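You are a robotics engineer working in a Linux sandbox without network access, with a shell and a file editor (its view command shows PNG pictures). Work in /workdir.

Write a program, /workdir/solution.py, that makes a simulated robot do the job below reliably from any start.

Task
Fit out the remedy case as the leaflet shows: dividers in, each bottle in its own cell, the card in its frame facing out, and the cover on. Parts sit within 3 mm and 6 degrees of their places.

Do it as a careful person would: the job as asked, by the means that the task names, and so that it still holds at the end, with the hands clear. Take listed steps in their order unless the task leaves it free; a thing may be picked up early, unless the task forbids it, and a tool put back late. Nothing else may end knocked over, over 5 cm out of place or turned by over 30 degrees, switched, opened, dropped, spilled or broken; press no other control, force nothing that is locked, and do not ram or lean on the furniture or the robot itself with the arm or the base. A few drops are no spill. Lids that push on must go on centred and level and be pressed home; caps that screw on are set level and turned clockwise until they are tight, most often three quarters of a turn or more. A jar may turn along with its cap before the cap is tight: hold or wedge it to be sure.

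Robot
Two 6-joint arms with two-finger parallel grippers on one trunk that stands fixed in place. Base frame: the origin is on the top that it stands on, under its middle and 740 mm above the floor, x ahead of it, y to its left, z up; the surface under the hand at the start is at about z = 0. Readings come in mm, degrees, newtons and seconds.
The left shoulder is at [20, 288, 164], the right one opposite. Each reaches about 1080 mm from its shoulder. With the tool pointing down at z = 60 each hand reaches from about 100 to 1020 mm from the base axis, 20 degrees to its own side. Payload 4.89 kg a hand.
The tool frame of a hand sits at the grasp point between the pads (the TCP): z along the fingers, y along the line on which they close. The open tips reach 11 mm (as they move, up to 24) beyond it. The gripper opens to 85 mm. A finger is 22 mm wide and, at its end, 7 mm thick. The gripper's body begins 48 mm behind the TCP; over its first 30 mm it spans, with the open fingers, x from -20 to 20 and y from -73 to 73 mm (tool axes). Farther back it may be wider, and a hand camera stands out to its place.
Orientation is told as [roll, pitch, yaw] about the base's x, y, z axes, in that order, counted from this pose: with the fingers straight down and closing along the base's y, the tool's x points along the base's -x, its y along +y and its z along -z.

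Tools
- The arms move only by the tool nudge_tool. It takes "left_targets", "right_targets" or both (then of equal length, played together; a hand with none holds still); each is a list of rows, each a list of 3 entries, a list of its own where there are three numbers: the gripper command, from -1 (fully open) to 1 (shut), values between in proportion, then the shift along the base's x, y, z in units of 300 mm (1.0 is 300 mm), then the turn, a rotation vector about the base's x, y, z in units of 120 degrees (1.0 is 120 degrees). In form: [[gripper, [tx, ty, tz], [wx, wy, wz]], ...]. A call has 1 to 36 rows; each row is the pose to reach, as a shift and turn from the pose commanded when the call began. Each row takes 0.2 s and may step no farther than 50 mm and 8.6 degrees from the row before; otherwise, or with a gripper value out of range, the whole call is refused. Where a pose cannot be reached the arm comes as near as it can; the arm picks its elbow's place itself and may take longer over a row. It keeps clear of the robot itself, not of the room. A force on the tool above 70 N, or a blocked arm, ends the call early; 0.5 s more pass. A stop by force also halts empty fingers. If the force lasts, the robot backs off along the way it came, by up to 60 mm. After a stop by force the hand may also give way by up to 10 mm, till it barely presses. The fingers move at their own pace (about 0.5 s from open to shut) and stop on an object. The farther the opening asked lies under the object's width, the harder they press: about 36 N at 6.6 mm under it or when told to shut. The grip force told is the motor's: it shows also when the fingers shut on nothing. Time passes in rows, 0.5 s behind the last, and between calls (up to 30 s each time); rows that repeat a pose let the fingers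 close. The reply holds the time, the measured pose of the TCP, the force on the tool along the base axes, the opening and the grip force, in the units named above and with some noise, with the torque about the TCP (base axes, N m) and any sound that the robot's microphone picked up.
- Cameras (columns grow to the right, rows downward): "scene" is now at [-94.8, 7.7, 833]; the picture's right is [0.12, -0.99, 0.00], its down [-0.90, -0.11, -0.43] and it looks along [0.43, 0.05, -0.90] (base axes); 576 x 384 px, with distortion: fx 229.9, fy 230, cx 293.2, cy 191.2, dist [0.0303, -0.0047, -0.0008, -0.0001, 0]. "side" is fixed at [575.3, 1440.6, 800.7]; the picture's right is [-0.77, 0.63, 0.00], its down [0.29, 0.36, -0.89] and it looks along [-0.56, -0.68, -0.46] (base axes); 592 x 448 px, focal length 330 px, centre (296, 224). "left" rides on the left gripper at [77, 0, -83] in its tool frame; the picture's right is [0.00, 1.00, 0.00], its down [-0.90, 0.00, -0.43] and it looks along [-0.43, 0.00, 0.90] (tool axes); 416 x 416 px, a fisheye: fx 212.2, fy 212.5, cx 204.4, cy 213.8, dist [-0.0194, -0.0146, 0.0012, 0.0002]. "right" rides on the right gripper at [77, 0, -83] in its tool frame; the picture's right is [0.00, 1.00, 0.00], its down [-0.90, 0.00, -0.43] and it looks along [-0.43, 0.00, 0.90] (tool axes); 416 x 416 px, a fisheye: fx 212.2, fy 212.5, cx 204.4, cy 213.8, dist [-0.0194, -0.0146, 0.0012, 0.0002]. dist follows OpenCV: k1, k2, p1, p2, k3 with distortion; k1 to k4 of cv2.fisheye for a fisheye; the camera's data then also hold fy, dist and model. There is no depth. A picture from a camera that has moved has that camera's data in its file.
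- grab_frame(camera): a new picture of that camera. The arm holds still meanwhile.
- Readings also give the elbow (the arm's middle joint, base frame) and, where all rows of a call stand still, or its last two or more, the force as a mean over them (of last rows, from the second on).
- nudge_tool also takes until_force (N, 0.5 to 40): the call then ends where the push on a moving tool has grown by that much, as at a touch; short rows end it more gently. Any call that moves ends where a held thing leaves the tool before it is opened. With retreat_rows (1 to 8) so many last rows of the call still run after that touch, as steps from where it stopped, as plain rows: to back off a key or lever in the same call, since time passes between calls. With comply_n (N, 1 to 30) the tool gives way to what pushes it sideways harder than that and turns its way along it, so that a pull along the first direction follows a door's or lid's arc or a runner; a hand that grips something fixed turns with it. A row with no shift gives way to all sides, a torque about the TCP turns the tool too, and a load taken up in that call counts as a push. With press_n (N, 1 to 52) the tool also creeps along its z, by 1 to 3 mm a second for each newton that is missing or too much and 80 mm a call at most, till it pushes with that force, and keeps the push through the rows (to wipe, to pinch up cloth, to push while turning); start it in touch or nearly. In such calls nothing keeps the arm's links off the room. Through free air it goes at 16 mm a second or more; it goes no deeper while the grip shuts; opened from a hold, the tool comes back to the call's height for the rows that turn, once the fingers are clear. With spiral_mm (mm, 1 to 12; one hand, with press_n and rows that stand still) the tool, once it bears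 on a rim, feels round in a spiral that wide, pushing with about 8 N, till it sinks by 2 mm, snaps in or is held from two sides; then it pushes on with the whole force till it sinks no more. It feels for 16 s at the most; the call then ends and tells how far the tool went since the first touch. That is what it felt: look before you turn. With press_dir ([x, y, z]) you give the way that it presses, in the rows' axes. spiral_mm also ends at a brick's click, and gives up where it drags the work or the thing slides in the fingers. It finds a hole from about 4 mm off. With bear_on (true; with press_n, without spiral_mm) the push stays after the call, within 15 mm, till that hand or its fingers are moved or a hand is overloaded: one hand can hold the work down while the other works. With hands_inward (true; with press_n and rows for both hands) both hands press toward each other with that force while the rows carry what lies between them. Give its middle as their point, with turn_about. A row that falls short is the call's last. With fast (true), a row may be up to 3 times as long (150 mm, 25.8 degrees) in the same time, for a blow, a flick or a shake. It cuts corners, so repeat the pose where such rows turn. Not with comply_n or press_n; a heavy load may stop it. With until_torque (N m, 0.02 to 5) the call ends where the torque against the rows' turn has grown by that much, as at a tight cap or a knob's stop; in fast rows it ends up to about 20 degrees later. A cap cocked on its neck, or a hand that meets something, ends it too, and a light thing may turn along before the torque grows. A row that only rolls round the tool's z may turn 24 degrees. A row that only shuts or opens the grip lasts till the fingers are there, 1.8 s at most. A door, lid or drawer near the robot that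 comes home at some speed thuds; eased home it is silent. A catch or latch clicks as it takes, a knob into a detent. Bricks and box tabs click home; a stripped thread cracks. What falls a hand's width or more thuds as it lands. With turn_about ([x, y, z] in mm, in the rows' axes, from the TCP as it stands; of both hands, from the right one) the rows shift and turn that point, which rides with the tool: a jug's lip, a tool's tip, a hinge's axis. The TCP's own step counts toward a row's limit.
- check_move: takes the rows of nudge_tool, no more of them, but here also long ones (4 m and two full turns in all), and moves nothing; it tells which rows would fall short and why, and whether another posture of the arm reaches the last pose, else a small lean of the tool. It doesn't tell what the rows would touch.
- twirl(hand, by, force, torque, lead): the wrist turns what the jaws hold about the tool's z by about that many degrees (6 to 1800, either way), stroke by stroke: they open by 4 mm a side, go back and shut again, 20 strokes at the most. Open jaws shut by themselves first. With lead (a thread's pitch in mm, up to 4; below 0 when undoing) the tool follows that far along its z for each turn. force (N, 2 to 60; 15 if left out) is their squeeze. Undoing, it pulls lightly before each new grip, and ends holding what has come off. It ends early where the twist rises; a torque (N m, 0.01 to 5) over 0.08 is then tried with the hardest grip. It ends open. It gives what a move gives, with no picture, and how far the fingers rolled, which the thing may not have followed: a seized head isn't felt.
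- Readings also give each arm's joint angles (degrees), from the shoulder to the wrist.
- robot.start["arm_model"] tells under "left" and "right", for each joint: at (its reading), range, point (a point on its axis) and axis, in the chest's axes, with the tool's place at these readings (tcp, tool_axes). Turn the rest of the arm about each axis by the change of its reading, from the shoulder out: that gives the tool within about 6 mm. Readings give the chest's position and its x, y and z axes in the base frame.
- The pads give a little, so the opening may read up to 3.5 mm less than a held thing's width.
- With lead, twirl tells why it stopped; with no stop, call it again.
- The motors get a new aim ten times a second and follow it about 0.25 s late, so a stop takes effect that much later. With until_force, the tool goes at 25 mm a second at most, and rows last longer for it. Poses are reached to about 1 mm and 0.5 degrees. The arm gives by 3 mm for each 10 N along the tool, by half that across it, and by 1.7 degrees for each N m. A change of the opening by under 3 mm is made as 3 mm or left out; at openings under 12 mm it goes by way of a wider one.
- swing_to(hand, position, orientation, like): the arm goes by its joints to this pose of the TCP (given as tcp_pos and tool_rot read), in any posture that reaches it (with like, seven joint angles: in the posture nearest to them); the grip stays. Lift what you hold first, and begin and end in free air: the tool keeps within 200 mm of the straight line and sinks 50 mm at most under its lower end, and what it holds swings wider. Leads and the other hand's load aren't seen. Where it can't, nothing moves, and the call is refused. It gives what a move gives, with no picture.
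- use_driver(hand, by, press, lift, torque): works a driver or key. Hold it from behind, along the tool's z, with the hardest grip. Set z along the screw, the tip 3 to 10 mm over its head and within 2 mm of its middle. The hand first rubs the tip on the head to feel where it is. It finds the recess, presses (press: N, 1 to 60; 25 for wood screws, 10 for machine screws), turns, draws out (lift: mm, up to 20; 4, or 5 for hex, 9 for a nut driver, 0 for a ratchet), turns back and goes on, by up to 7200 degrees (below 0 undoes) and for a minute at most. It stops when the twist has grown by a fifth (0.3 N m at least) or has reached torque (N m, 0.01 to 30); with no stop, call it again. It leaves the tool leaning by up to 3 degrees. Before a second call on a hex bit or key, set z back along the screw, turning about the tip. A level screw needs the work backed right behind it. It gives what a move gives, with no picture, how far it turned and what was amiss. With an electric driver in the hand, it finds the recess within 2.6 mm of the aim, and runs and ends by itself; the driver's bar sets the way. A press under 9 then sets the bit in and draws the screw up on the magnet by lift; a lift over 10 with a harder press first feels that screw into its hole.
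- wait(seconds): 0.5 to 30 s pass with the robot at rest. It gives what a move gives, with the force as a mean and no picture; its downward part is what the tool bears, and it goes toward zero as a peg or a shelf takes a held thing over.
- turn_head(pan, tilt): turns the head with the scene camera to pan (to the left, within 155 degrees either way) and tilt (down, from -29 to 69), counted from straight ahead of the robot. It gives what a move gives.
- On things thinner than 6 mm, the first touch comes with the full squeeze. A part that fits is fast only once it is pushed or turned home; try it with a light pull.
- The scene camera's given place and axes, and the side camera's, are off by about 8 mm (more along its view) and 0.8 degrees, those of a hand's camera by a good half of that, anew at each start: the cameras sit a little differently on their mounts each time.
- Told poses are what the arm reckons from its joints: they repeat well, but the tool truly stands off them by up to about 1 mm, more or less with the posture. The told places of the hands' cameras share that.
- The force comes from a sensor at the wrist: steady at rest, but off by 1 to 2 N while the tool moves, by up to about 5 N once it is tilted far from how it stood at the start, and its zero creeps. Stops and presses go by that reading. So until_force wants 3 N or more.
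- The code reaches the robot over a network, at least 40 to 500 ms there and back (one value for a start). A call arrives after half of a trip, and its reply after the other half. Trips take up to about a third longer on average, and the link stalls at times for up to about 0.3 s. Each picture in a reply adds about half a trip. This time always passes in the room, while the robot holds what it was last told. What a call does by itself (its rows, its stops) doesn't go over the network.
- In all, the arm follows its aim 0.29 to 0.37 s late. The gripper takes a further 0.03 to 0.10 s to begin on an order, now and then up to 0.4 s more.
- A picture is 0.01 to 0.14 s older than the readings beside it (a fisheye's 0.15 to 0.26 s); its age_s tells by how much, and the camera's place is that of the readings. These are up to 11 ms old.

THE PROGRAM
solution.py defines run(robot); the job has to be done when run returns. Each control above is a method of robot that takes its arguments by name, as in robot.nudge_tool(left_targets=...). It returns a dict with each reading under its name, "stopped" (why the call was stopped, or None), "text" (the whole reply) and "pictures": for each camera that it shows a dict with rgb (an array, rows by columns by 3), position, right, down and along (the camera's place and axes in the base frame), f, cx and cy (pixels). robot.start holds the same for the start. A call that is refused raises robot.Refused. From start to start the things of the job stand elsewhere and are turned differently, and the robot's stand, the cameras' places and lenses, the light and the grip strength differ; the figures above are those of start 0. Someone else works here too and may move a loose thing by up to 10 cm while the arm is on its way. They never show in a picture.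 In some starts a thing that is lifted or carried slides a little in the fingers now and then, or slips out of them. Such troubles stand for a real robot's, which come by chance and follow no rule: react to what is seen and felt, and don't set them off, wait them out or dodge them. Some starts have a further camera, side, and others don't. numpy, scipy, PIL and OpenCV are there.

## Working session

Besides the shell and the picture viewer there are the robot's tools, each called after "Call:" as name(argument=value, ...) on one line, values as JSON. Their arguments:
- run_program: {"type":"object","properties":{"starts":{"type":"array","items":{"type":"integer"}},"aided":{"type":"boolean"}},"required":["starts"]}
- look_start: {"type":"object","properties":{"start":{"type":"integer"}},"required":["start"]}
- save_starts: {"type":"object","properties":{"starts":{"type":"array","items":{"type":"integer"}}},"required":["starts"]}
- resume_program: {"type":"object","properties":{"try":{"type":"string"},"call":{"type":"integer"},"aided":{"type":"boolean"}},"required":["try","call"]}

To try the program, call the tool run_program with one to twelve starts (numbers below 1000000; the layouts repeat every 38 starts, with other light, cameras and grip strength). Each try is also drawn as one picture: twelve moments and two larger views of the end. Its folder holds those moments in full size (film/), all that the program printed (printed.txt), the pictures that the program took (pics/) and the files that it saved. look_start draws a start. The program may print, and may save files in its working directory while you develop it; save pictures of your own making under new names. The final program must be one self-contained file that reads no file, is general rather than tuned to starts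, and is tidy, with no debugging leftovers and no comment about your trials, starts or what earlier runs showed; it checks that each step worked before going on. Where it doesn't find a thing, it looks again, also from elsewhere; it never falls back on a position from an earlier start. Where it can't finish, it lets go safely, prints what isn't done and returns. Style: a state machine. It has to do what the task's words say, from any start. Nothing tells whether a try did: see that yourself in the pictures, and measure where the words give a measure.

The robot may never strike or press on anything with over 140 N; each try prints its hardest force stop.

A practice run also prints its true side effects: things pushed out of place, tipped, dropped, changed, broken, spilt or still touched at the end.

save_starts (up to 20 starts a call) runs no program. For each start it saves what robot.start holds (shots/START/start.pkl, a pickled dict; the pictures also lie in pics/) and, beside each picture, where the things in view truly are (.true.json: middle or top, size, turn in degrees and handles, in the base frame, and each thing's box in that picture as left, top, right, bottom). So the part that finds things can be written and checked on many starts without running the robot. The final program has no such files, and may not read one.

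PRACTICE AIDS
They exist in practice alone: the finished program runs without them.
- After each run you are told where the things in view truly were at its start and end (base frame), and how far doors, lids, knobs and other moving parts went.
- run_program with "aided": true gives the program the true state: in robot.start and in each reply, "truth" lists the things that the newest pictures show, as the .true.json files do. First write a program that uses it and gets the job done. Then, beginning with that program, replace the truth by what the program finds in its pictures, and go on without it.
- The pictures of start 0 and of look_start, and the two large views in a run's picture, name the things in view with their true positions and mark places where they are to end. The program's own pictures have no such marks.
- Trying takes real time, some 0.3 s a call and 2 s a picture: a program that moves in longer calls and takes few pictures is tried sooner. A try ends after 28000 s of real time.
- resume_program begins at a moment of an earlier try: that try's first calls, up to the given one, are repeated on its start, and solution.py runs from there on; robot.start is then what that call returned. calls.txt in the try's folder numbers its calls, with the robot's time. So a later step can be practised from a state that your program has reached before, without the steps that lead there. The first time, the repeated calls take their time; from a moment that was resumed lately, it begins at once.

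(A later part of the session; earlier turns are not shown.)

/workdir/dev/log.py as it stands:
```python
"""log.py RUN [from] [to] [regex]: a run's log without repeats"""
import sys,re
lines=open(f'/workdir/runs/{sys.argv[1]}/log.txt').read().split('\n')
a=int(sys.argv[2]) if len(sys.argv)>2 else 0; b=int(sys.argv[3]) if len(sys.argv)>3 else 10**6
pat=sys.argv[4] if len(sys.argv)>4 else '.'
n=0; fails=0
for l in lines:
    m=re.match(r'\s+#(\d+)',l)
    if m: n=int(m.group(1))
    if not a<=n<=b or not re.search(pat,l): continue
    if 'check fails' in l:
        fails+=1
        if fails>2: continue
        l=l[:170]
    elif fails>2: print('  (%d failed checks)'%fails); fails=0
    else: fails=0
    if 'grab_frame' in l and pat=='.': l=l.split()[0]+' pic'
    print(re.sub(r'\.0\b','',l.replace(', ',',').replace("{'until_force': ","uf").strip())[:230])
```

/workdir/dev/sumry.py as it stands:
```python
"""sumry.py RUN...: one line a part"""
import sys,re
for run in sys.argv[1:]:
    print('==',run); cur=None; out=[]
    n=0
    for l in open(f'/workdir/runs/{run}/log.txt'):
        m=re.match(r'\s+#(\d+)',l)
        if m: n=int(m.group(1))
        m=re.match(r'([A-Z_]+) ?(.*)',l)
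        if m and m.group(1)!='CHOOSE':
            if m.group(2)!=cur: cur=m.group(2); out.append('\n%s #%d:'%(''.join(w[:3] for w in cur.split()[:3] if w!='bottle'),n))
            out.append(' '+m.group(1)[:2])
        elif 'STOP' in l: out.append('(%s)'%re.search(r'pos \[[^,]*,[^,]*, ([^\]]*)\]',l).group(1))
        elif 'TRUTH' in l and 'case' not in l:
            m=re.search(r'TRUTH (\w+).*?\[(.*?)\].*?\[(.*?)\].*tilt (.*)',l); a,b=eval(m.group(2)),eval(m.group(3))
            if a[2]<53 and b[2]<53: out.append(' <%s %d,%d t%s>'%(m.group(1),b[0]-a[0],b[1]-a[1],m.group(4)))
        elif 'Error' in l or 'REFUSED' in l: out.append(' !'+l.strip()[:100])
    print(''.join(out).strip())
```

Call:
run_program(starts=[100,101,102,103,104,105,106,107,108,109,110,111], aided=true)

```text
start 100: the program ran to its end; ended at 1127 s after 587 calls; force stops 0; side effects: none; picture: runs/038_start100/film.png
truly, at the start (base frame, mm): walnut remedy case middle [300.0, -99.0, 24.0], turned -89.0 degrees; long divider middle [470.0, 202.0, 22.0], turned -65.0 degrees; long divider middle [503.0, 218.0, 22.0], turned -65.0 degrees; short divider middle [373.0, 156.0, 22.0], turned -65.0 degrees; short divider middle [405.0, 171.0, 22.0], turned -65.0 degrees; short divider middle [438.0, 187.0, 22.0], turned -65.0 degrees; yarrow dropper bottle middle [485.0, -267.0, 52.0], turned -168.0 degrees; arnica dropper bottle middle [206.0, 132.0, 52.0], turned -105.0 degrees; valerian dropper bottle middle [443.0, -361.0, 52.0], turned -78.0 degrees; nettle dropper bottle middle [278.0, -349.0, 52.0], turned 16.0 degrees; sage spray bottle middle [163.0, -50.0, 47.0], turned 166.0 degrees; chamomile spray bottle middle [423.0, -267.0, 47.0], turned -32.0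 degrees; hawthorn spray bottle middle [110.0, -114.0, 47.0], turned 20.0 degrees; juniper spray bottle middle [362.0, -301.0, 47.0], turned -23.0 degrees; skullcap pill bottle middle [81.0, -197.0, 35.0], turned 59.0 degrees; fennel pill bottle middle [589.0, -315.0, 35.0], turned 147.0 degrees
truly, at the end (base frame, mm): walnut remedy case middle [306.0, -102.0, 24.0], turned -88.0 degrees; long divider middle [287.0, -102.0, 24.0], turned -88.0 degrees; long divider middle [331.0, -101.0, 24.0], turned -88.0 degrees; short divider middle [308.0, -58.0, 24.0], turned 2.0 degrees; short divider middle [311.0, -146.0, 24.0], turned 2.0 degrees; short divider middle [309.0, -102.0, 24.0], turned 2.0 degrees; yarrow dropper bottle middle [352.0, -35.0, 60.0], turned -137.0 degrees; arnica dropper bottle middle [353.0, -78.0, 60.0], turned -103.0 degrees; valerian dropper bottle middle [354.0, -123.0, 60.0], turned -1.0 degrees; nettle dropper bottle middle [354.0, -167.0, 60.0], turned 97.0 degrees; sage spray bottle middle [306.0, -36.0, 55.0], turned 106.0 degrees; chamomile spray bottle middle [309.0, -80.0, 55.0], turned 15.0 degrees; hawthorn spray bottle middle [309.0, -123.0, 55.0], turned -85.0 degrees; juniper spray bottle middle [312.0, -167.0, 55.0], turned -66.0 degrees; skullcap pill bottle middle [263.0, -37.0, 43.0], turned 17.0 degrees; fennel pill bottle middle [264.0, -82.0, 43.0], turned -172.0 degrees
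The case is fitted out.
calls 587 real 2417 cpu 193 tries 1111111113131311111

start 101: the program ran to its end; ended at 903 s after 474 calls; force stops 0; side effects: none; picture: runs/038_start101/film.png
truly, at the start (base frame, mm): walnut remedy case middle [306.0, 40.0, 24.0], turned -90.0 degrees; long divider middle [314.0, 334.0, 22.0], turned -59.0 degrees; long divider middle [345.0, 353.0, 22.0], turned -59.0 degrees; short divider middle [221.0, 279.0, 22.0], turned -59.0 degrees; short divider middle [252.0, 297.0, 22.0], turned -59.0 degrees; short divider middle [283.0, 316.0, 22.0], turned -59.0 degrees; yarrow dropper bottle middle [144.0, -170.0, 52.0], turned 175.0 degrees; arnica dropper bottle middle [137.0, 160.0, 52.0], turned 95.0 degrees; valerian dropper bottle middle [195.0, 66.0, 52.0], turned -86.0 degrees; nettle dropper bottle middle [392.0, -238.0, 52.0], turned 51.0 degrees; sage spray bottle middle [64.0, -137.0, 47.0], turned -103.0 degrees; chamomile spray bottle middle [506.0, -130.0, 47.0], turned 173.0 degrees; hawthorn spray bottle middle [325.0, -239.0, 47.0], turned -61.0 degrees; juniper spray bottle middle [245.0, -184.0, 47.0], turned 58.0 degrees; skullcap pill bottle middle [298.0, -113.0, 35.0], turned -126.0 degrees; fennel pill bottle middle [188.0, -277.0, 35.0], turned -96.0 degrees
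truly, at the end (base frame, mm): walnut remedy case middle [313.0, 37.0, 24.0], turned -89.0 degrees; long divider middle [295.0, 36.0, 24.0], turned -89.0 degrees; long divider middle [339.0, 37.0, 24.0], turned -89.0 degrees; short divider middle [316.0, 81.0, 24.0], turned 1.0 degrees; short divider middle [317.0, -8.0, 24.0], turned 1.0 degrees; short divider middle [317.0, 37.0, 24.0], turned 1.0 degrees; valerian dropper bottle middle [361.0, 15.0, 60.0], turned -130.0 degrees; nettle dropper bottle middle [362.0, -29.0, 60.0], turned 22.0 degrees; chamomile spray bottle middle [317.0, 59.0, 55.0], turned 174.0 degrees; hawthorn spray bottle middle [317.0, 14.0, 55.0], turned -45.0 degrees; juniper spray bottle middle [317.0, -30.0, 55.0], turned 74.0 degrees; skullcap pill bottle middle [271.0, 102.0, 43.0], turned -96.0 degrees; fennel pill bottle middle [272.0, 58.0, 43.0], turned -65.0 degrees; ginger pill bottle middle [273.0, 14.0, 43.0], turned 151.0 degrees; first aid card middle [238.0, 35.0, 35.0], turned -89.0 degrees; walnut case cover middle [317.0, 36.0, 92.0], turned -89.0 degrees
The case is fitted out.
calls 474 real 2063 cpu 172 tries 1111111111111111111

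start 102: the program ran to its end; ended at 1048 s after 505 calls; force stops 0; side effects: none; picture: runs/038_start102/film.png
truly, at the start (base frame, mm): walnut remedy case middle [275.0, 64.0, 24.0], turned -95.0 degrees; long divider middle [418.0, 243.0, 22.0], turned -104.0 degrees; long divider middle [453.0, 235.0, 22.0], turned -104.0 degrees; short divider middle [313.0, 269.0, 22.0], turned -104.0 degrees; short divider middle [348.0, 260.0, 22.0], turned -104.0 degrees; short divider middle [383.0, 252.0, 22.0], turned -104.0 degrees; yarrow dropper bottle middle [131.0, 21.0, 52.0], turned -96.0 degrees; arnica dropper bottle middle [199.0, -191.0, 52.0], turned 152.0 degrees; valerian dropper bottle middle [522.0, -177.0, 52.0], turned -157.0 degrees; nettle dropper bottle middle [305.0, -312.0, 52.0], turned -96.0 degrees; sage spray bottle middle [129.0, -191.0, 47.0], turned 7.0 degrees; chamomile spray bottle middle [234.0, -252.0, 47.0], turned 100.0 degrees; hawthorn spray bottle middle [535.0, -286.0, 47.0], turned 15.0 degrees; juniper spray bottle middle [351.0, -189.0, 47.0], turned -27.0 degrees; skullcap pill bottle middle [385.0, -251.0, 35.0], turned 8.0 degrees; fennel pill bottle middle [358.0, -125.0, 35.0], turned -167.0 degrees
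truly, at the end (base frame, mm): walnut remedy case middle [269.0, 65.0, 24.0], turned -96.0 degrees; long divider middle [251.0, 67.0, 24.0], turned 84.0 degrees; long divider middle [295.0, 62.0, 24.0], turned -96.0 degrees; short divider middle [278.0, 108.0, 24.0], turned 175.0 degrees; short divider middle [269.0, 21.0, 24.0], turned 174.0 degrees; short divider middle [273.0, 65.0, 24.0], turned 174.0 degrees; arnica dropper bottle middle [319.0, 82.0, 60.0], turned 145.0 degrees; valerian dropper bottle middle [315.0, 39.0, 60.0], turned -178.0 degrees; nettle dropper bottle middle [310.0, -5.0, 60.0], turned -103.0 degrees; sage spray bottle middle [279.0, 130.0, 55.0], turned 46.0 degrees; hawthorn spray bottle middle [271.0, 43.0, 55.0], turned 55.0 degrees; fennel pill bottle middle [232.0, 91.0, 43.0], turned -157.0 degrees; first aid card middle [195.0, 72.0, 35.0], turned -96.0 degrees; walnut case cover middle [274.0, 64.0, 92.0], turned -96.0 degrees
The case is fitted out.
calls 505 real 2217 cpu 175 tries 1111111111111112111

start 103: the program ran to its end; ended at 1044 s after 532 calls; force stops 0; side effects: none; picture: runs/038_start103/film.png
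truly, at the start (base frame, mm): walnut remedy case middle [224.0, 41.0, 24.0], turned -94.0 degrees; long divider middle [336.0, 292.0, 22.0], turned -94.0 degrees; long divider middle [372.0, 289.0, 22.0], turned -94.0 degrees; short divider middle [228.0, 300.0, 22.0], turned -94.0 degrees; short divider middle [264.0, 297.0, 22.0], turned -94.0 degrees; short divider middle [300.0, 294.0, 22.0], turned -94.0 degrees; yarrow dropper bottle middle [173.0, -186.0, 52.0], turned 76.0 degrees; arnica dropper bottle middle [51.0, -185.0, 52.0], turned -125.0 degrees; valerian dropper bottle middle [142.0, -120.0, 52.0], turned 1.0 degrees; nettle dropper bottle middle [382.0, -117.0, 52.0], turned 145.0 degrees; sage spray bottle middle [96.0, 84.0, 47.0], turned -73.0 degrees; chamomile spray bottle middle [61.0, -82.0, 47.0], turned -180.0 degrees; hawthorn spray bottle middle [479.0, -167.0, 47.0], turned 8.0 degrees; juniper spray bottle middle [263.0, -206.0, 47.0], turned 1.0 degrees; skullcap pill bottle middle [101.0, -5.0, 35.0], turned -78.0 degrees; fennel pill bottle middle [452.0, -105.0, 35.0], turned -133.0 degrees
truly, at the end (base frame, mm): walnut remedy case middle [226.0, 40.0, 24.0], turned -93.0 degrees; long divider middle [208.0, 41.0, 24.0], turned 87.0 degrees; long divider middle [252.0, 39.0, 24.0], turned -93.0 degrees; short divider middle [232.0, 84.0, 24.0], turned -3.0 degrees; short divider middle [228.0, -4.0, 24.0], turned -3.0 degrees; short divider middle [230.0, 40.0, 24.0], turned 177.0 degrees; yarrow dropper bottle middle [278.0, 103.0, 60.0], turned 102.0 degrees; arnica dropper bottle middle [274.0, 59.0, 60.0], turned -114.0 degrees; valerian dropper bottle middle [273.0, 15.0, 60.0], turned 4.0 degrees; nettle dropper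 bottle middle [271.0, -28.0, 60.0], turned 127.0 degrees; sage spray bottle middle [234.0, 106.0, 55.0], turned -46.0 degrees; chamomile spray bottle middle [231.0, 62.0, 55.0], turned 131.0 degrees; hawthorn spray bottle middle [228.0, 18.0, 55.0], turned 35.0 degrees; juniper spray bottle middle [226.0, -26.0, 55.0], turned 28.0 degrees; skullcap pill bottle middle [189.0, 108.0, 43.0], turned 68.0 degrees; fennel pill bottle middle [188.0, 64.0, 43.0], turned -121.0 degrees
The case is fitted out.
calls 532 real 2261 cpu 198 tries 1111111111311211111

start 104: the program ran to its end; ended at 1288 s after 762 calls; force stops 0; side effects: none; picture: runs/038_start104/film.png
truly, at the start (base frame, mm): walnut remedy case middle [318.0, 53.0, 24.0], turned -87.0 degrees; long divider middle [352.0, 321.0, 22.0], turned -60.0 degrees; long divider middle [383.0, 339.0, 22.0], turned -60.0 degrees; short divider middle [258.0, 267.0, 22.0], turned -60.0 degrees; short divider middle [289.0, 285.0, 22.0], turned -60.0 degrees; short divider middle [321.0, 303.0, 22.0], turned -60.0 degrees; yarrow dropper bottle middle [381.0, -85.0, 52.0], turned -94.0 degrees; arnica dropper bottle middle [163.0, -36.0, 52.0], turned -141.0 degrees; valerian dropper bottle middle [576.0, -205.0, 52.0], turned -113.0 degrees; nettle dropper bottle middle [403.0, -161.0, 52.0], turned -7.0 degrees; sage spray bottle middle [404.0, -343.0, 47.0], turned -26.0 degrees; chamomile spray bottle middle [47.0, -194.0, 47.0], turned -126.0 degrees; hawthorn spray bottle middle [277.0, -89.0, 47.0], turned 0.0 degrees; juniper spray bottle middle [191.0, -214.0, 47.0], turned 84.0 degrees; skullcap pill bottle middle [153.0, 114.0, 35.0], turned 166.0 degrees; fennel pill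 bottle middle [249.0, -224.0, 35.0], turned 75.0 degrees
truly, at the end (base frame, mm): walnut remedy case middle [313.0, 48.0, 24.0], turned -87.0 degrees; long divider middle [294.0, 47.0, 24.0], turned -86.0 degrees; long divider middle [338.0, 49.0, 24.0], turned -86.0 degrees; short divider middle [314.0, 92.0, 24.0], turned -177.0 degrees; short divider middle [319.0, 4.0, 24.0], turned 3.0 degrees; short divider middle [316.0, 48.0, 24.0], turned -177.0 degrees; yarrow dropper bottle middle [356.0, 115.0, 60.0], turned -76.0 degrees; arnica dropper bottle middle [358.0, 73.0, 60.0], turned -138.0 degrees; valerian dropper bottle middle [361.0, 29.0, 60.0], turned -64.0 degrees; nettle dropper bottle middle [363.0, -16.0, 60.0], turned 46.0 degrees; sage spray bottle middle [312.0, 114.0, 55.0], turned -8.0 degrees; chamomile spray bottle middle [315.0, 69.0, 55.0], turned -138.0 degrees; hawthorn spray bottle middle [317.0, 26.0, 55.0], turned 18.0 degrees; juniper spray bottle middle [320.0, -17.0, 55.0], turned 102.0 degrees; skullcap pill bottle middle [270.0, 68.0, 43.0], turned -98.0 degrees; fennel pill bottle middle [249.0, -224.0, 35.0], turned 75.0 degrees
Not done: blue pill bottle, green pill bottle, yellow pill bottle, red pill bottle, card, cover
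calls 762 real 2508 cpu 233 tries 1131111111111900000

start 105: the program ran to its end; ended at 1003 s after 540 calls; force stops 0; side effects: none; picture: runs/038_start105/film.png
truly, at the start (base frame, mm): walnut remedy case middle [275.0, 15.0, 24.0], turned -89.0 degrees; long divider middle [255.0, 251.0, 22.0], turned -97.0 degrees; long divider middle [290.0, 247.0, 22.0], turned -97.0 degrees; short divider middle [148.0, 265.0, 22.0], turned -97.0 degrees; short divider middle [183.0, 260.0, 22.0], turned -97.0 degrees; short divider middle [219.0, 256.0, 22.0], turned -97.0 degrees; yarrow dropper bottle middle [95.0, 98.0, 52.0], turned -135.0 degrees; arnica dropper bottle middle [408.0, -142.0, 52.0], turned -114.0 degrees; valerian dropper bottle middle [145.0, -263.0, 52.0], turned 29.0 degrees; nettle dropper bottle middle [363.0, -314.0, 52.0], turned -3.0 degrees; sage spray bottle middle [127.0, -135.0, 47.0], turned 63.0 degrees; chamomile spray bottle middle [420.0, 269.0, 47.0], turned 83.0 degrees; hawthorn spray bottle middle [348.0, -164.0, 47.0], turned 118.0 degrees; juniper spray bottle middle [493.0, -141.0, 47.0], turned 165.0 degrees; skullcap pill bottle middle [283.0, -335.0, 35.0], turned -139.0 degrees; fennel pill bottle middle [53.0, -261.0, 35.0], turned -65.0 degrees
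truly, at the end (base frame, mm): walnut remedy case middle [273.0, 11.0, 24.0], turned -89.0 degrees; long divider middle [255.0, 11.0, 24.0], turned -89.0 degrees; long divider middle [299.0, 11.0, 24.0], turned -89.0 degrees; short divider middle [277.0, 55.0, 24.0], turned 0.0 degrees; short divider middle [278.0, -33.0, 24.0], turned -179.0 degrees; short divider middle [277.0, 11.0, 24.0], turned -179.0 degrees; yarrow dropper bottle middle [320.0, 77.0, 60.0], turned -120.0 degrees; arnica dropper bottle middle [321.0, 33.0, 60.0], turned -129.0 degrees; valerian dropper bottle middle [321.0, -10.0, 60.0], turned 59.0 degrees; nettle dropper bottle middle [321.0, -55.0, 60.0], turned 57.0 degrees; sage spray bottle middle [277.0, 76.0, 55.0], turned 19.0 degrees; chamomile spray bottle middle [277.0, 32.0, 55.0], turned 68.0 degrees; hawthorn spray bottle middle [277.0, -11.0, 55.0], turned 149.0 degrees; juniper spray bottle middle [277.0, -55.0, 55.0], turned -165.0 degrees; skullcap pill bottle middle [233.0, 76.0, 43.0], turned -124.0 degrees; fennel pill bottle middle [232.0, 32.0, 43.0], turned -34.0 degrees
The case is fitted out.
calls 540 real 2174 cpu 171 tries 1111111111111111111

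start 106: the program ran to its end; ended at 935 s after 480 calls; force stops 0; side effects: none; picture: runs/038_start106/film.png
truly, at the start (base frame, mm): walnut remedy case middle [277.0, 165.0, 24.0], turned -177.0 degrees; long divider middle [373.0, 371.0, 22.0], turned -122.0 degrees; long divider middle [403.0, 352.0, 22.0], turned -122.0 degrees; short divider middle [281.0, 427.0, 22.0], turned -122.0 degrees; short divider middle [311.0, 409.0, 22.0], turned -122.0 degrees; short divider middle [342.0, 390.0, 22.0], turned -122.0 degrees; yarrow dropper bottle middle [462.0, 0.0, 52.0], turned 86.0 degrees; arnica dropper bottle middle [314.0, 32.0, 52.0], turned 50.0 degrees; valerian dropper bottle middle [280.0, -116.0, 52.0], turned 22.0 degrees; nettle dropper bottle middle [133.0, -152.0, 52.0], turned -170.0 degrees; sage spray bottle middle [72.0, 91.0, 47.0], turned 52.0 degrees; chamomile spray bottle middle [550.0, -160.0, 47.0], turned -16.0 degrees; hawthorn spray bottle middle [271.0, -230.0, 47.0], turned -92.0 degrees; juniper spray bottle middle [344.0, -191.0, 47.0], turned 53.0 degrees; skullcap pill bottle middle [276.0, -37.0, 35.0], turned 41.0 degrees; fennel pill bottle middle [347.0, -124.0, 35.0], turned -57.0 degrees
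truly, at the end (base frame, mm): walnut remedy case middle [275.0, 160.0, 24.0], turned -177.0 degrees; long divider middle [274.0, 178.0, 24.0], turned -177.0 degrees; long divider middle [276.0, 134.0, 24.0], turned -177.0 degrees; short divider middle [319.0, 158.0, 24.0], turned -87.0 degrees; short divider middle [231.0, 153.0, 24.0], turned -87.0 degrees; short divider middle [275.0, 156.0, 24.0], turned -87.0 degrees; yarrow dropper bottle middle [342.0, 116.0, 60.0], turned 89.0 degrees; arnica dropper bottle middle [299.0, 113.0, 60.0], turned 68.0 degrees; valerian dropper bottle middle [256.0, 110.0, 60.0], turned 54.0 degrees; nettle dropper bottle middle [211.0, 108.0, 60.0], turned -122.0 degrees; sage spray bottle middle [340.0, 159.0, 55.0], turned 25.0 degrees; chamomile spray bottle middle [298.0, 157.0, 55.0], turned -13.0 degrees; hawthorn spray bottle middle [253.0, 155.0, 55.0], turned -75.0 degrees; juniper spray bottle middle [209.0, 153.0, 55.0], turned 71.0 degrees; skullcap pill bottle middle [339.0, 204.0, 43.0], turned -2.0 degrees; fennel pill bottle middle [295.0, 200.0, 43.0], turned -55.0 degrees
The case is fitted out.
calls 480 real 2150 cpu 169 tries 1111111111111111111

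start 107: the program ran to its end; ended at 689 s after 324 calls; force stops 0; side effects: none; picture: runs/038_start107/film.png
truly, at the start (base frame, mm): walnut remedy case middle [207.0, 78.0, 24.0], turned 85.0 degrees; long divider middle [296.0, 364.0, 22.0], turned -68.0 degrees; long divider middle [330.0, 377.0, 22.0], turned -68.0 degrees; short divider middle [196.0, 324.0, 22.0], turned -68.0 degrees; short divider middle [229.0, 338.0, 22.0], turned -68.0 degrees; short divider middle [263.0, 351.0, 22.0], turned -68.0 degrees; yarrow dropper bottle middle [326.0, -167.0, 52.0], turned -82.0 degrees; arnica dropper bottle middle [-17.0, 105.0, 52.0], turned -97.0 degrees; valerian dropper bottle middle [184.0, -262.0, 52.0], turned -161.0 degrees; nettle dropper bottle middle [381.0, -242.0, 52.0], turned -89.0 degrees; sage spray bottle middle [272.0, -70.0, 47.0], turned 64.0 degrees; chamomile spray bottle middle [58.0, -136.0, 47.0], turned 32.0 degrees; hawthorn spray bottle middle [5.0, -208.0, 47.0], turned -5.0 degrees; juniper spray bottle middle [316.0, -294.0, 47.0], turned 70.0 degrees; skullcap pill bottle middle [131.0, -86.0, 35.0], turned 111.0 degrees; fennel pill bottle middle [166.0, -168.0, 35.0], turned -44.0 degrees
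truly, at the end (base frame, mm): walnut remedy case middle [207.0, 80.0, 24.0], turned 85.0 degrees; long divider middle [286.0, 356.0, 20.0], turned -66.0 degrees; long divider middle [181.0, 83.0, 24.0], turned 85.0 degrees; short divider middle [197.0, 325.0, 22.0], turned -69.0 degrees; short divider middle [230.0, 338.0, 22.0], turned -69.0 degrees; short divider middle [262.0, 351.0, 22.0], turned -69.0 degrees; yarrow dropper bottle middle [326.0, -167.0, 52.0], turned -82.0 degrees; arnica dropper bottle middle [-17.0, 105.0, 52.0], turned -97.0 degrees; valerian dropper bottle middle [184.0, -262.0, 52.0], turned -161.0 degrees; nettle dropper bottle middle [381.0, -242.0, 52.0], turned -89.0 degrees; sage spray bottle middle [272.0, -70.0, 47.0], turned 64.0 degrees; chamomile spray bottle middle [58.0, -136.0, 47.0], turned 32.0 degrees; hawthorn spray bottle middle [5.0, -208.0, 47.0], turned -5.0 degrees; juniper spray bottle middle [316.0, -294.0, 47.0], turned 70.0 degrees; skullcap pill bottle middle [131.0, -86.0, 35.0], turned 111.0 degrees; fennel pill bottle middle [166.0, -168.0, 35.0], turned -44.0 degrees
Not done: long divider 2, short divider 1, short divider 2, short divider 3, red dropper bottle, yellow dropper bottle, blue dropper bottle, green dropper bottle, green spray bottle, yellow spray bottle, red spray bottle, blue spray bottle, blue pill bottle, green pill bottle, yellow pill bottle, red pill bottle, card, cover
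calls 324 real 1657 cpu 342 tries 1900000000000000000

start 108: the program ran to its end; ended at 1102 s after 476 calls; force stops 0; side effects: none; picture: runs/038_start108/film.png
truly, at the start (base frame, mm): walnut remedy case middle [303.0, 61.0, 24.0], turned -92.0 degrees; long divider middle [304.0, 305.0, 22.0], turned -93.0 degrees; long divider middle [340.0, 302.0, 22.0], turned -93.0 degrees; short divider middle [196.0, 311.0, 22.0], turned -93.0 degrees; short divider middle [232.0, 309.0, 22.0], turned -93.0 degrees; short divider middle [268.0, 307.0, 22.0], turned -93.0 degrees; yarrow dropper bottle middle [113.0, 45.0, 52.0], turned 48.0 degrees; arnica dropper bottle middle [439.0, -208.0, 52.0], turned -157.0 degrees; valerian dropper bottle middle [492.0, -291.0, 52.0], turned -83.0 degrees; nettle dropper bottle middle [343.0, -320.0, 52.0], turned -89.0 degrees; sage spray bottle middle [302.0, -217.0, 47.0], turned -156.0 degrees; chamomile spray bottle middle [331.0, -143.0, 47.0], turned -160.0 degrees; hawthorn spray bottle middle [436.0, -85.0, 47.0], turned -91.0 degrees; juniper spray bottle middle [151.0, -208.0, 47.0], turned -62.0 degrees; skullcap pill bottle middle [169.0, -19.0, 35.0], turned 119.0 degrees; fennel pill bottle middle [252.0, -137.0, 35.0], turned 102.0 degrees
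truly, at the end (base frame, mm): walnut remedy case middle [304.0, 56.0, 24.0], turned -92.0 degrees; short divider middle [310.0, 101.0, 24.0], turned 178.0 degrees; short divider middle [306.0, 12.0, 24.0], turned -2.0 degrees; yarrow dropper bottle middle [355.0, 120.0, 60.0], turned 46.0 degrees; arnica dropper bottle middle [353.0, 77.0, 60.0], turned -114.0 degrees; valerian dropper bottle middle [351.0, 31.0, 60.0], turned -25.0 degrees; nettle dropper bottle middle [350.0, -11.0, 60.0], turned -27.0 degrees; sage spray bottle middle [310.0, 122.0, 55.0], turned -172.0 degrees; chamomile spray bottle middle [309.0, 78.0, 55.0], turned -147.0 degrees; hawthorn spray bottle middle [306.0, 33.0, 55.0], turned -78.0 degrees; fennel pill bottle middle [266.0, 79.0, 43.0], turned 115.0 degrees; ginger pill bottle middle [263.0, 36.0, 43.0], turned 55.0 degrees; walnut case cover middle [308.0, 56.0, 92.0], turned -92.0 degrees
The case is fitted out.
calls 476 real 2287 cpu 158 tries 1111111111111111111

start 109: the program ran to its end; ended at 1148 s after 528 calls; force stops 0; side effects: none; picture: runs/038_start109/film.png
truly, at the start (base frame, mm): walnut remedy case middle [294.0, 2.0, 24.0], turned -92.0 degrees; long divider middle [257.0, 259.0, 22.0], turned -72.0 degrees; long divider middle [291.0, 270.0, 22.0], turned -72.0 degrees; short divider middle [154.0, 225.0, 22.0], turned -72.0 degrees; short divider middle [188.0, 237.0, 22.0], turned -72.0 degrees; short divider middle [223.0, 248.0, 22.0], turned -72.0 degrees; yarrow dropper bottle middle [151.0, 26.0, 52.0], turned -151.0 degrees; arnica dropper bottle middle [362.0, -351.0, 52.0], turned 11.0 degrees; valerian dropper bottle middle [364.0, -238.0, 52.0], turned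 -12.0 degrees; nettle dropper bottle middle [132.0, -158.0, 52.0], turned -63.0 degrees; sage spray bottle middle [525.0, -276.0, 47.0], turned -18.0 degrees; chamomile spray bottle middle [475.0, -178.0, 47.0], turned -5.0 degrees; hawthorn spray bottle middle [140.0, -220.0, 47.0], turned 180.0 degrees; juniper spray bottle middle [128.0, -94.0, 47.0], turned 67.0 degrees; skullcap pill bottle middle [217.0, -139.0, 35.0], turned -42.0 degrees; fennel pill bottle middle [242.0, -251.0, 35.0], turned 87.0 degrees
truly, at the end (base frame, mm): walnut remedy case middle [299.0, -4.0, 24.0], turned -92.0 degrees; long divider middle [281.0, -3.0, 24.0], turned -92.0 degrees; long divider middle [325.0, -5.0, 24.0], turned -92.0 degrees; short divider middle [305.0, 40.0, 24.0], turned -2.0 degrees; short divider middle [301.0, -48.0, 24.0], turned -2.0 degrees; short divider middle [303.0, -4.0, 24.0], turned -2.0 degrees; yarrow dropper bottle middle [350.0, 61.0, 60.0], turned -123.0 degrees; arnica dropper bottle middle [348.0, 16.0, 60.0], turned 83.0 degrees; valerian dropper bottle middle [347.0, -27.0, 60.0], turned 31.0 degrees; nettle dropper bottle middle [344.0, -72.0, 60.0], turned -51.0 degrees; sage spray bottle middle [306.0, 62.0, 55.0], turned -21.0 degrees; chamomile spray bottle middle [305.0, 18.0, 55.0], turned 113.0 degrees; hawthorn spray bottle middle [303.0, -26.0, 55.0], turned -78.0 degrees; juniper spray bottle middle [301.0, -71.0, 55.0], turned 139.0 degrees; skullcap pill bottle middle [263.0, 64.0, 43.0], turned -75.0 degrees; fennel pill bottle middle [259.0, 20.0, 43.0], turned 115.0 degrees
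The case is fitted out.
calls 528 real 2363 cpu 183 tries 1111111111111111311

start 110: the program ran to its end; ended at 1018 s after 473 calls; force stops 0; side effects: none; picture: runs/038_start110/film.png
truly, at the start (base frame, mm): walnut remedy case middle [270.0, 29.0, 24.0], turned 84.0 degrees; long divider middle [291.0, 318.0, 22.0], turned -68.0 degrees; long divider middle [325.0, 331.0, 22.0], turned -68.0 degrees; short divider middle [191.0, 277.0, 22.0], turned -68.0 degrees; short divider middle [225.0, 290.0, 22.0], turned -68.0 degrees; short divider middle [258.0, 304.0, 22.0], turned -68.0 degrees; yarrow dropper bottle middle [413.0, -155.0, 52.0], turned 21.0 degrees; arnica dropper bottle middle [137.0, -48.0, 52.0], turned 163.0 degrees; valerian dropper bottle middle [221.0, -352.0, 52.0], turned -147.0 degrees; nettle dropper bottle middle [371.0, -356.0, 52.0], turned -90.0 degrees; sage spray bottle middle [473.0, -182.0, 47.0], turned 126.0 degrees; chamomile spray bottle middle [487.0, -289.0, 47.0], turned 77.0 degrees; hawthorn spray bottle middle [421.0, -288.0, 47.0], turned 179.0 degrees; juniper spray bottle middle [512.0, -121.0, 47.0], turned 86.0 degrees; skullcap pill bottle middle [105.0, 72.0, 35.0], turned 146.0 degrees; fennel pill bottle middle [343.0, -243.0, 35.0], turned 109.0 degrees
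truly, at the end (base frame, mm): walnut remedy case middle [275.0, 25.0, 24.0], turned 84.0 degrees; long divider middle [293.0, 23.0, 24.0], turned -96.0 degrees; long divider middle [249.0, 28.0, 24.0], turned -96.0 degrees; short divider middle [266.0, -19.0, 24.0], turned -6.0 degrees; short divider middle [276.0, 69.0, 24.0], turned -6.0 degrees; short divider middle [271.0, 25.0, 24.0], turned -6.0 degrees; yarrow dropper bottle middle [220.0, -35.0, 60.0], turned 15.0 degrees; arnica dropper bottle middle [225.0, 8.0, 60.0], turned 157.0 degrees; valerian dropper bottle middle [229.0, 52.0, 60.0], turned -138.0 degrees; nettle dropper bottle middle [234.0, 95.0, 60.0], turned -21.0 degrees; sage spray bottle middle [263.0, -40.0, 55.0], turned 105.0 degrees; chamomile spray bottle middle [268.0, 3.0, 55.0], turned -154.0 degrees; hawthorn spray bottle middle [273.0, 47.0, 55.0], turned -52.0 degrees; skullcap pill bottle middle [307.0, -45.0, 43.0], turned 65.0 degrees; fennel pill bottle middle [312.0, -2.0, 43.0], turned 133.0 degrees; ginger pill bottle middle [317.0, 42.0, 43.0], turned 154.0 degrees
The case is fitted out.
calls 473 real 2179 cpu 175 tries 1111111111111111111

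start 111: the program ran to its end; ended at 947 s after 483 calls; force stops 0; side effects: none; picture: runs/038_start111/film.png
truly, at the start (base frame, mm): walnut remedy case middle [216.0, 25.0, 24.0], turned -23.0 degrees; long divider middle [412.0, 308.0, 22.0], turned -51.0 degrees; long divider middle [440.0, 331.0, 22.0], turned -51.0 degrees; short divider middle [328.0, 240.0, 22.0], turned -51.0 degrees; short divider middle [356.0, 263.0, 22.0], turned -51.0 degrees; short divider middle [384.0, 285.0, 22.0], turned -51.0 degrees; yarrow dropper bottle middle [358.0, -272.0, 52.0], turned 112.0 degrees; arnica dropper bottle middle [34.0, -85.0, 52.0], turned -138.0 degrees; valerian dropper bottle middle [207.0, -172.0, 52.0], turned 61.0 degrees; nettle dropper bottle middle [431.0, -108.0, 52.0], turned -62.0 degrees; sage spray bottle middle [140.0, -145.0, 47.0], turned -155.0 degrees; chamomile spray bottle middle [487.0, -229.0, 47.0], turned -153.0 degrees; hawthorn spray bottle middle [216.0, -281.0, 47.0], turned 78.0 degrees; juniper spray bottle middle [501.0, -296.0, 47.0], turned 166.0 degrees; skullcap pill bottle middle [552.0, -128.0, 35.0], turned -20.0 degrees; fennel pill bottle middle [278.0, -339.0, 35.0], turned 177.0 degrees
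truly, at the end (base frame, mm): walnut remedy case middle [215.0, 16.0, 24.0], turned -23.0 degrees; long divider middle [208.0, 0.0, 24.0], turned -23.0 degrees; long divider middle [226.0, 40.0, 24.0], turned -23.0 degrees; short divider middle [176.0, 37.0, 24.0], turned -113.0 degrees; short divider middle [257.0, 3.0, 24.0], turned -113.0 degrees; short divider middle [217.0, 20.0, 24.0], turned -113.0 degrees; yarrow dropper bottle middle [174.0, 85.0, 60.0], turned 118.0 degrees; arnica dropper bottle middle [213.0, 69.0, 60.0], turned -87.0 degrees; valerian dropper bottle middle [254.0, 51.0, 60.0], turned 67.0 degrees; nettle dropper bottle middle [295.0, 34.0, 60.0], turned -56.0 degrees; sage spray bottle middle [157.0, 46.0, 55.0], turned 166.0 degrees; chamomile spray bottle middle [197.0, 29.0, 55.0], turned -177.0 degrees; hawthorn spray bottle middle [237.0, 12.0, 55.0], turned 68.0 degrees; juniper spray bottle middle [277.0, -6.0, 55.0], turned -172.0 degrees; skullcap pill bottle middle [139.0, 4.0, 43.0], turned 17.0 degrees; fennel pill bottle middle [179.0, -13.0, 43.0], turned -146.0 degrees
The case is fitted out.
calls 483 real 2134 cpu 170 tries 1111111111111111111
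```

```bash
cd /workdir; python3 dev/sumry.py $(ls runs | grep ^038) | grep -Ev '^[a-z0-9]+ #[0-9]+: (IN )?AP GR CA IN(\([0-9.]+\))+ RE CH(\([0-9.]+\))?( FI)?$|#0: SU$' | cut -c1-330; python3 dev/errs2.py 038 2>/dev/null | head -12
```

```text
== 038_start100
grespr #265: AP GR CA(155.1) RE SE AP GR CA IN(95.2) RE CH
redspr #338: AP GR CA(154.9) RE SE AP GR CA IN(94.9) RE CH
blupil #411: AP GR CA(144.3) RE SE AP GR CA IN(92.2) RE CH
== 038_start101
== 038_start102
car #416: IN
== 038_start103
yelspr #280: AP GR CA(169.0) RE SE AP GR CA IN(94.8) RE CH
car #438: IN
== 038_start104
shodiv1 #106: AP GR CA(135.6) RE SE AP GR CA IN(83.0)(43.0) RE CH
blupil #375: AP GR CA(208.6) <skullcap 1,-2 t180> RE CH SE AP SE AP SE AP SE AP SE AP SE AP SE AP SE AP SE AP SE AP SE FI
== 038_start105
== 038_start106
== 038_start107
londiv2 #77: AP GR CA(136.0) RE SE AP SE AP GR(44.7) AP SE AP GR(44.5) AP SE AP SE AP GR(44.5) AP GR(44.4) AP GR(44.5) AP GR(44.5) FI
== 038_start108
== 038_start109
redpil #382: SE SE AP GR CA IN(86.3) RE CH
== 038_start110
== 038_start111
038_start100 1.3 0.8 0.7 1.5 0.9 0.6 1.2 1.0 0.4 0.7  -   - 
038_start101 1.1 1.8 0.7 0.7 1.0 0.5 1.0 0.9 0.9 0.6  -   - 
038_start102 0.9 0.2 0.9 0.6 1.1 1.5 0.3 1.4 1.7 0.4  -   - 
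038_start103 1.1 1.3 0.8 0.3 0.3 0.1 0.9 0.8 0.3 0.9  -   - 
038_start105 0.4 0.3 0.8 0.4 0.9 0.9 0.8 0.4 0.8 0.9  -   - 
038_start106 1.4 0.3 1.5 1.0 0.8 1.2 0.2 0.1 1.3 1.2  -   - 
038_start108 0.7 0.4 1.7 0.8 0.5 0.5 1.9 0.9 0.8 1.7  -   - 
038_start109 1.4 0.1 1.4 0.0 0.1 1.0 1.0 1.4 0.1 1.0  -   - 
038_start110 0.9 0.4 0.4 0.5 0.9 0.5 0.1 0.5 0.6 0.8  -   - 
038_start111 1.5 0.9 0.8 0.4 0.9 0.8 0.7 0.4 1.6 1.2  -   - 
yarrow 10 [ 0.41 -0.29] [0.59 0.81]
arnica 10 [ 0.11 -0.15] [0.66 0.44]
```

```bash
cd /workdir; python3 dev/log.py 038_start107 76 150 | grep -v '^fit \(fit_in\|nlarg\|see_case\)' | cut -c1-150 | grep -v ' pic$' | head -90
```

```text
#76 167s l rows 18 uf6} pos [181.5,76.8,66] rot [0.2,24.2,-94.8] F [0.2,0.7,2.9] T [-0.02,0.02,0.02] w 0
#77 168s l rows 4  pos [181.2,76.8,170] rot [0.2,24.1,-94.8] F [0.1,0.8,-1.3] T [-0.06,0,0] w 0
CHOOSE
APPROACH long divider 2
#79 173s l rows 12  pos [299.3,357.2,159.6] rot [0,24.1,-69] F [0,0.2,-1] T [-0.02,-0.01,0.03] w 0
#80 174s l rows 3  pos [300,358,159.5] rot [0,24.1,-69] F [0.1,0.3,-0.9] T [-0.05,-0.01,0.02] w 20.7
fit see_rack q 0.95 n 312 at [262.9,350.7,0,0,0,-69] moved [0.3,-0.6,0,0,0,-0]
GRASP long divider 2
#82 177s l rows 5  pos [299.5,357.4,72.5] rot [0,24.2,-69] F [0.1,0.8,-0.9] T [-0.1,0.01,0.04] w 20.7
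#83 179s l rows 7 uf6} pos [299.4,357.4,43.7] rot [0,24.1,-69] F [0,1,-0.5] T [-0.13,-0.03,0.04] w 20.7
#84 180s l rows 3  pos [299.4,357.4,43.7] rot [0,24.1,-69] F [-0.3,0.9,-0.4] T [-0.13,-0.07,0.03] w 4
held long divider [2.5,0.1,-22.7] tilt 0
fit see_hold q 0.88 n 82 at [296.9,362.7,6,-0,0.1,-69.4] moved [1.2,-0.5,0,0,0,-0.4]
CARRY long divider 2
#86 183s l rows 10  pos [299,357.1,136] rot [0.1,24,-69] F [0,0.6,-1.6] T [-0.03,0.01,0.02] w 0 STOP stopped in row 7 (left hand): the held thing left
RECOVER long divider 2
#87 184s l rows 3  pos [299.1,357.1,135.9] rot [0,24.1,-69] F [0,0.7,-1.4] T [-0.06,-0.02,0.02] w 16.7
#88 185s l rows 2  pos [298.9,357.2,160.3] rot [0,24.1,-69] F [0,0.6,-1.1] T [-0.04,0,0.04] w 16.7
CHOOSE
SEARCH long divider 2
#90 189s l rows 13  pos [329.6,279.8,329.8] rot [0.1,10.1,0.2] F [-0.2,0.1,-0.8] T [0.01,0,0.01] w 16.7
#93 192s l rows 7  pos [470,280.4,300] rot [0,0.1,0.1] F [-0.7,-0.4,0.1] T [0.06,-0.13,-0.01] w 16.7
#96 194s l rows 9  pos [469.6,59.8,300] rot [0.1,0.1,0.1] F [0,0.5,-0.3] T [-0.03,0,0] w 16.7
#99 197s l rows 7  pos [330.2,60,330.1] rot [0.1,9.9,0.1] F [0.3,0.2,-0.2] T [-0.02,0.04,0.04] w 16.7
#102 201s l rows 13  pos [449.6,286.4,600.5] rot [-0.1,-0.2,-0.2] F [-0.3,-0.5,-0.5] T [0.1,-0.08,-0.01] w 16.7
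#104 204s r rows 11  pos [329.8,-329.9,330] rot [0.1,10.2,0.1] F [1.2,0.2,0.6] T [-0.02,0.17,-0.01] w 85.1
#107 206s r rows 7  pos [470.2,-329.9,299.6] rot [-0.1,0.1,0.1] F [0.6,0.4,0.8] T [-0.07,0.1,0] w 85.1
#110 209s r rows 8  pos [469.7,-129.6,300.2] rot [0.1,0.1,0.1] F [0.2,0.2,0.6] T [-0.04,0.03,-0.01] w 85.1
#113 212s r rows 7  pos [329.7,-129.9,330.1] rot [0.2,9.9,0] F [0.4,0.9,1.1] T [-0.11,0.05,0.02] w 85.1
fit see_rack q 0.53 n 1829 at [264.2,351.4,0,0,0,-68.7] moved [-0.1,1.5,0,0,0,0.3]
cpu 27
CHOOSE
APPROACH long divider 2
#116 242s r rows 12  pos [449.6,-285.9,600] rot [0.1,0.1,0.1] F [-0.4,0.7,0.2] T [-0.1,-0.05,-0.01] w 85.1
#118 246s l rows 15  pos [297.6,364.6,160.2] rot [0.1,0.1,-68.7] F [0.2,-0.5,-0.1] T [0.1,0.03,0.03] w 16.7
#119 247s l rows 3  pos [297.6,364.5,160.2] rot [0.1,0.1,-68.7] F [0,-0.5,0.1] T [0.1,0,0.02] w 38
#122 249s l rows 5  pos [348.9,384.6,159.6] rot [0.1,0.1,-68.7] F [-0.4,-0.3,0] T [0.06,-0.08,0] w 38
fit see_rack q 0.53 n 858 at [263.4,350.8,0,0,0,-69] moved [0.2,-0.9,0,0,0,-0.3]
fit see_part q 0.33 n 276 at [293,363.5,5.5,-7.2,0.1,-66.7] moved [-1.2,-3.8,-0.5,-7.2,0.1,2.3]
fit see_part q 0.13 n 257 at [300.3,360,6.8,-15.4,0.2,-68.5] moved [4.7,1.3,1.4,9.6,-0,0.6]
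fit see_part q 0.33 n 326 at [298.1,361.3,2.9,38.5,-1.4,-66.7] moved [2.7,-1.2,-2.9,13.5,-0.3,2.7]
fit see_part q 0.30 n 289 at [288.7,373.1,4.7,-7.7,0.2,-66.7] moved [-1.7,-4.4,-1.3,-7.7,0.2,2.3]
fit see_part q 0.17 n 278 at [294.9,375.3,5.5,-14.9,0.4,-68] moved [-1.6,2.1,0.4,10.1,-0.1,1]
fit see_part q 0.21 n 315 at [294.2,369.2,11.3,20.3,-1,-66.7] moved [3.9,1.6,5.1,-4.7,0.1,2.6]
fit see_part q 0.33 n 268 at [296.9,355.3,6.5,-6.7,0.1,-66.6] moved [-2.2,-3.1,0.5,-6.7,0.1,2.4]
fit see_part q 0.21 n 269 at [301.7,356.2,4.9,-14.9,0.2,-68.6] moved [-1.3,2,-0.3,10.1,-0,0.5]
fit see_part q 0.28 n 311 at [298.2,360.7,7.9,28.6,-1.2,-66.7] moved [-6.8,0.8,1.7,3.6,-0.1,2.6]
cpu 14.5
SEARCH long divider 2
#125 267s l rows 13  pos [329.7,329.6,329.8] rot [0,10.2,-0.1] F [-0.2,0.5,-0.8] T [-0.06,0.01,0.03] w 38
#128 269s l rows 7  pos [470.2,330.1,300.2] rot [-0.2,-0.2,-0.1] F [-0.8,-0.1,0] T [0.02,-0.13,-0.02] w 38
#131 272s l rows 9  pos [470,109.9,299.9] rot [-0.2,-0.2,-0.1] F [-0.4,0.1,0.5] T [-0.02,-0.05,0] w 38
#134 275s l rows 7  pos [330.3,110.3,330.5] rot [-0.1,9.9,-0.1] F [0.2,0.2,0] T [0,0.05,0] w 38
#137 278s l rows 12  pos [450.1,286.2,599.7] rot [0.1,0.2,0] F [-0.2,-0.5,0] T [0.09,-0.04,0.01] w 38
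#139 281s r rows 11  pos [329.7,-279.8,329.7] rot [0.1,9.9,0] F [1,0.1,0.9] T [0.01,0.14,0] w 85.1
#142 284s r rows 7  pos [470.3,-280.1,300] rot [0,0.1,0] F [0.1,0.4,0.4] T [-0.06,0.02,-0.01] w 85.1
#145 287s r rows 9  pos [469.8,-80.1,299.5] rot [0,0.1,0] F [0,0.6,-0.4] T [-0.08,0.02,-0.01] w 85.1
#148 290s r rows 7  pos [330.3,-79.9,330.1] rot [0,9.8,0] F [1.1,-0.1,0.1] T [0.04,0.17,0] w 85.1
fit see_rack q 0.55 n 1939 at [264,351.7,0,0,0,-68.8] moved [-0.6,0.8,0,0,0,0.2]
cpu 24.3
CHOOSE
APPROACH long divider 2
```

```bash
cd /workdir; ls; wc -l src/*; ls runs | tail -15
```

```text
dev
pics
runs
shots
solution.py
src
start0
v
  202 src/a_head.py
  143 src/b_parts.py
   41 src/c_gripper.py
  391 src/d_vision.py
  154 src/e_arm.py
  221 src/f_scene.py
  697 src/g_job.py
 1849 total
036_start98
036_start99
037_start95
038_start100
038_start101
038_start102
038_start103
038_start104
038_start105
038_start106
038_start107
038_start108
038_start109
038_start110
038_start111
```

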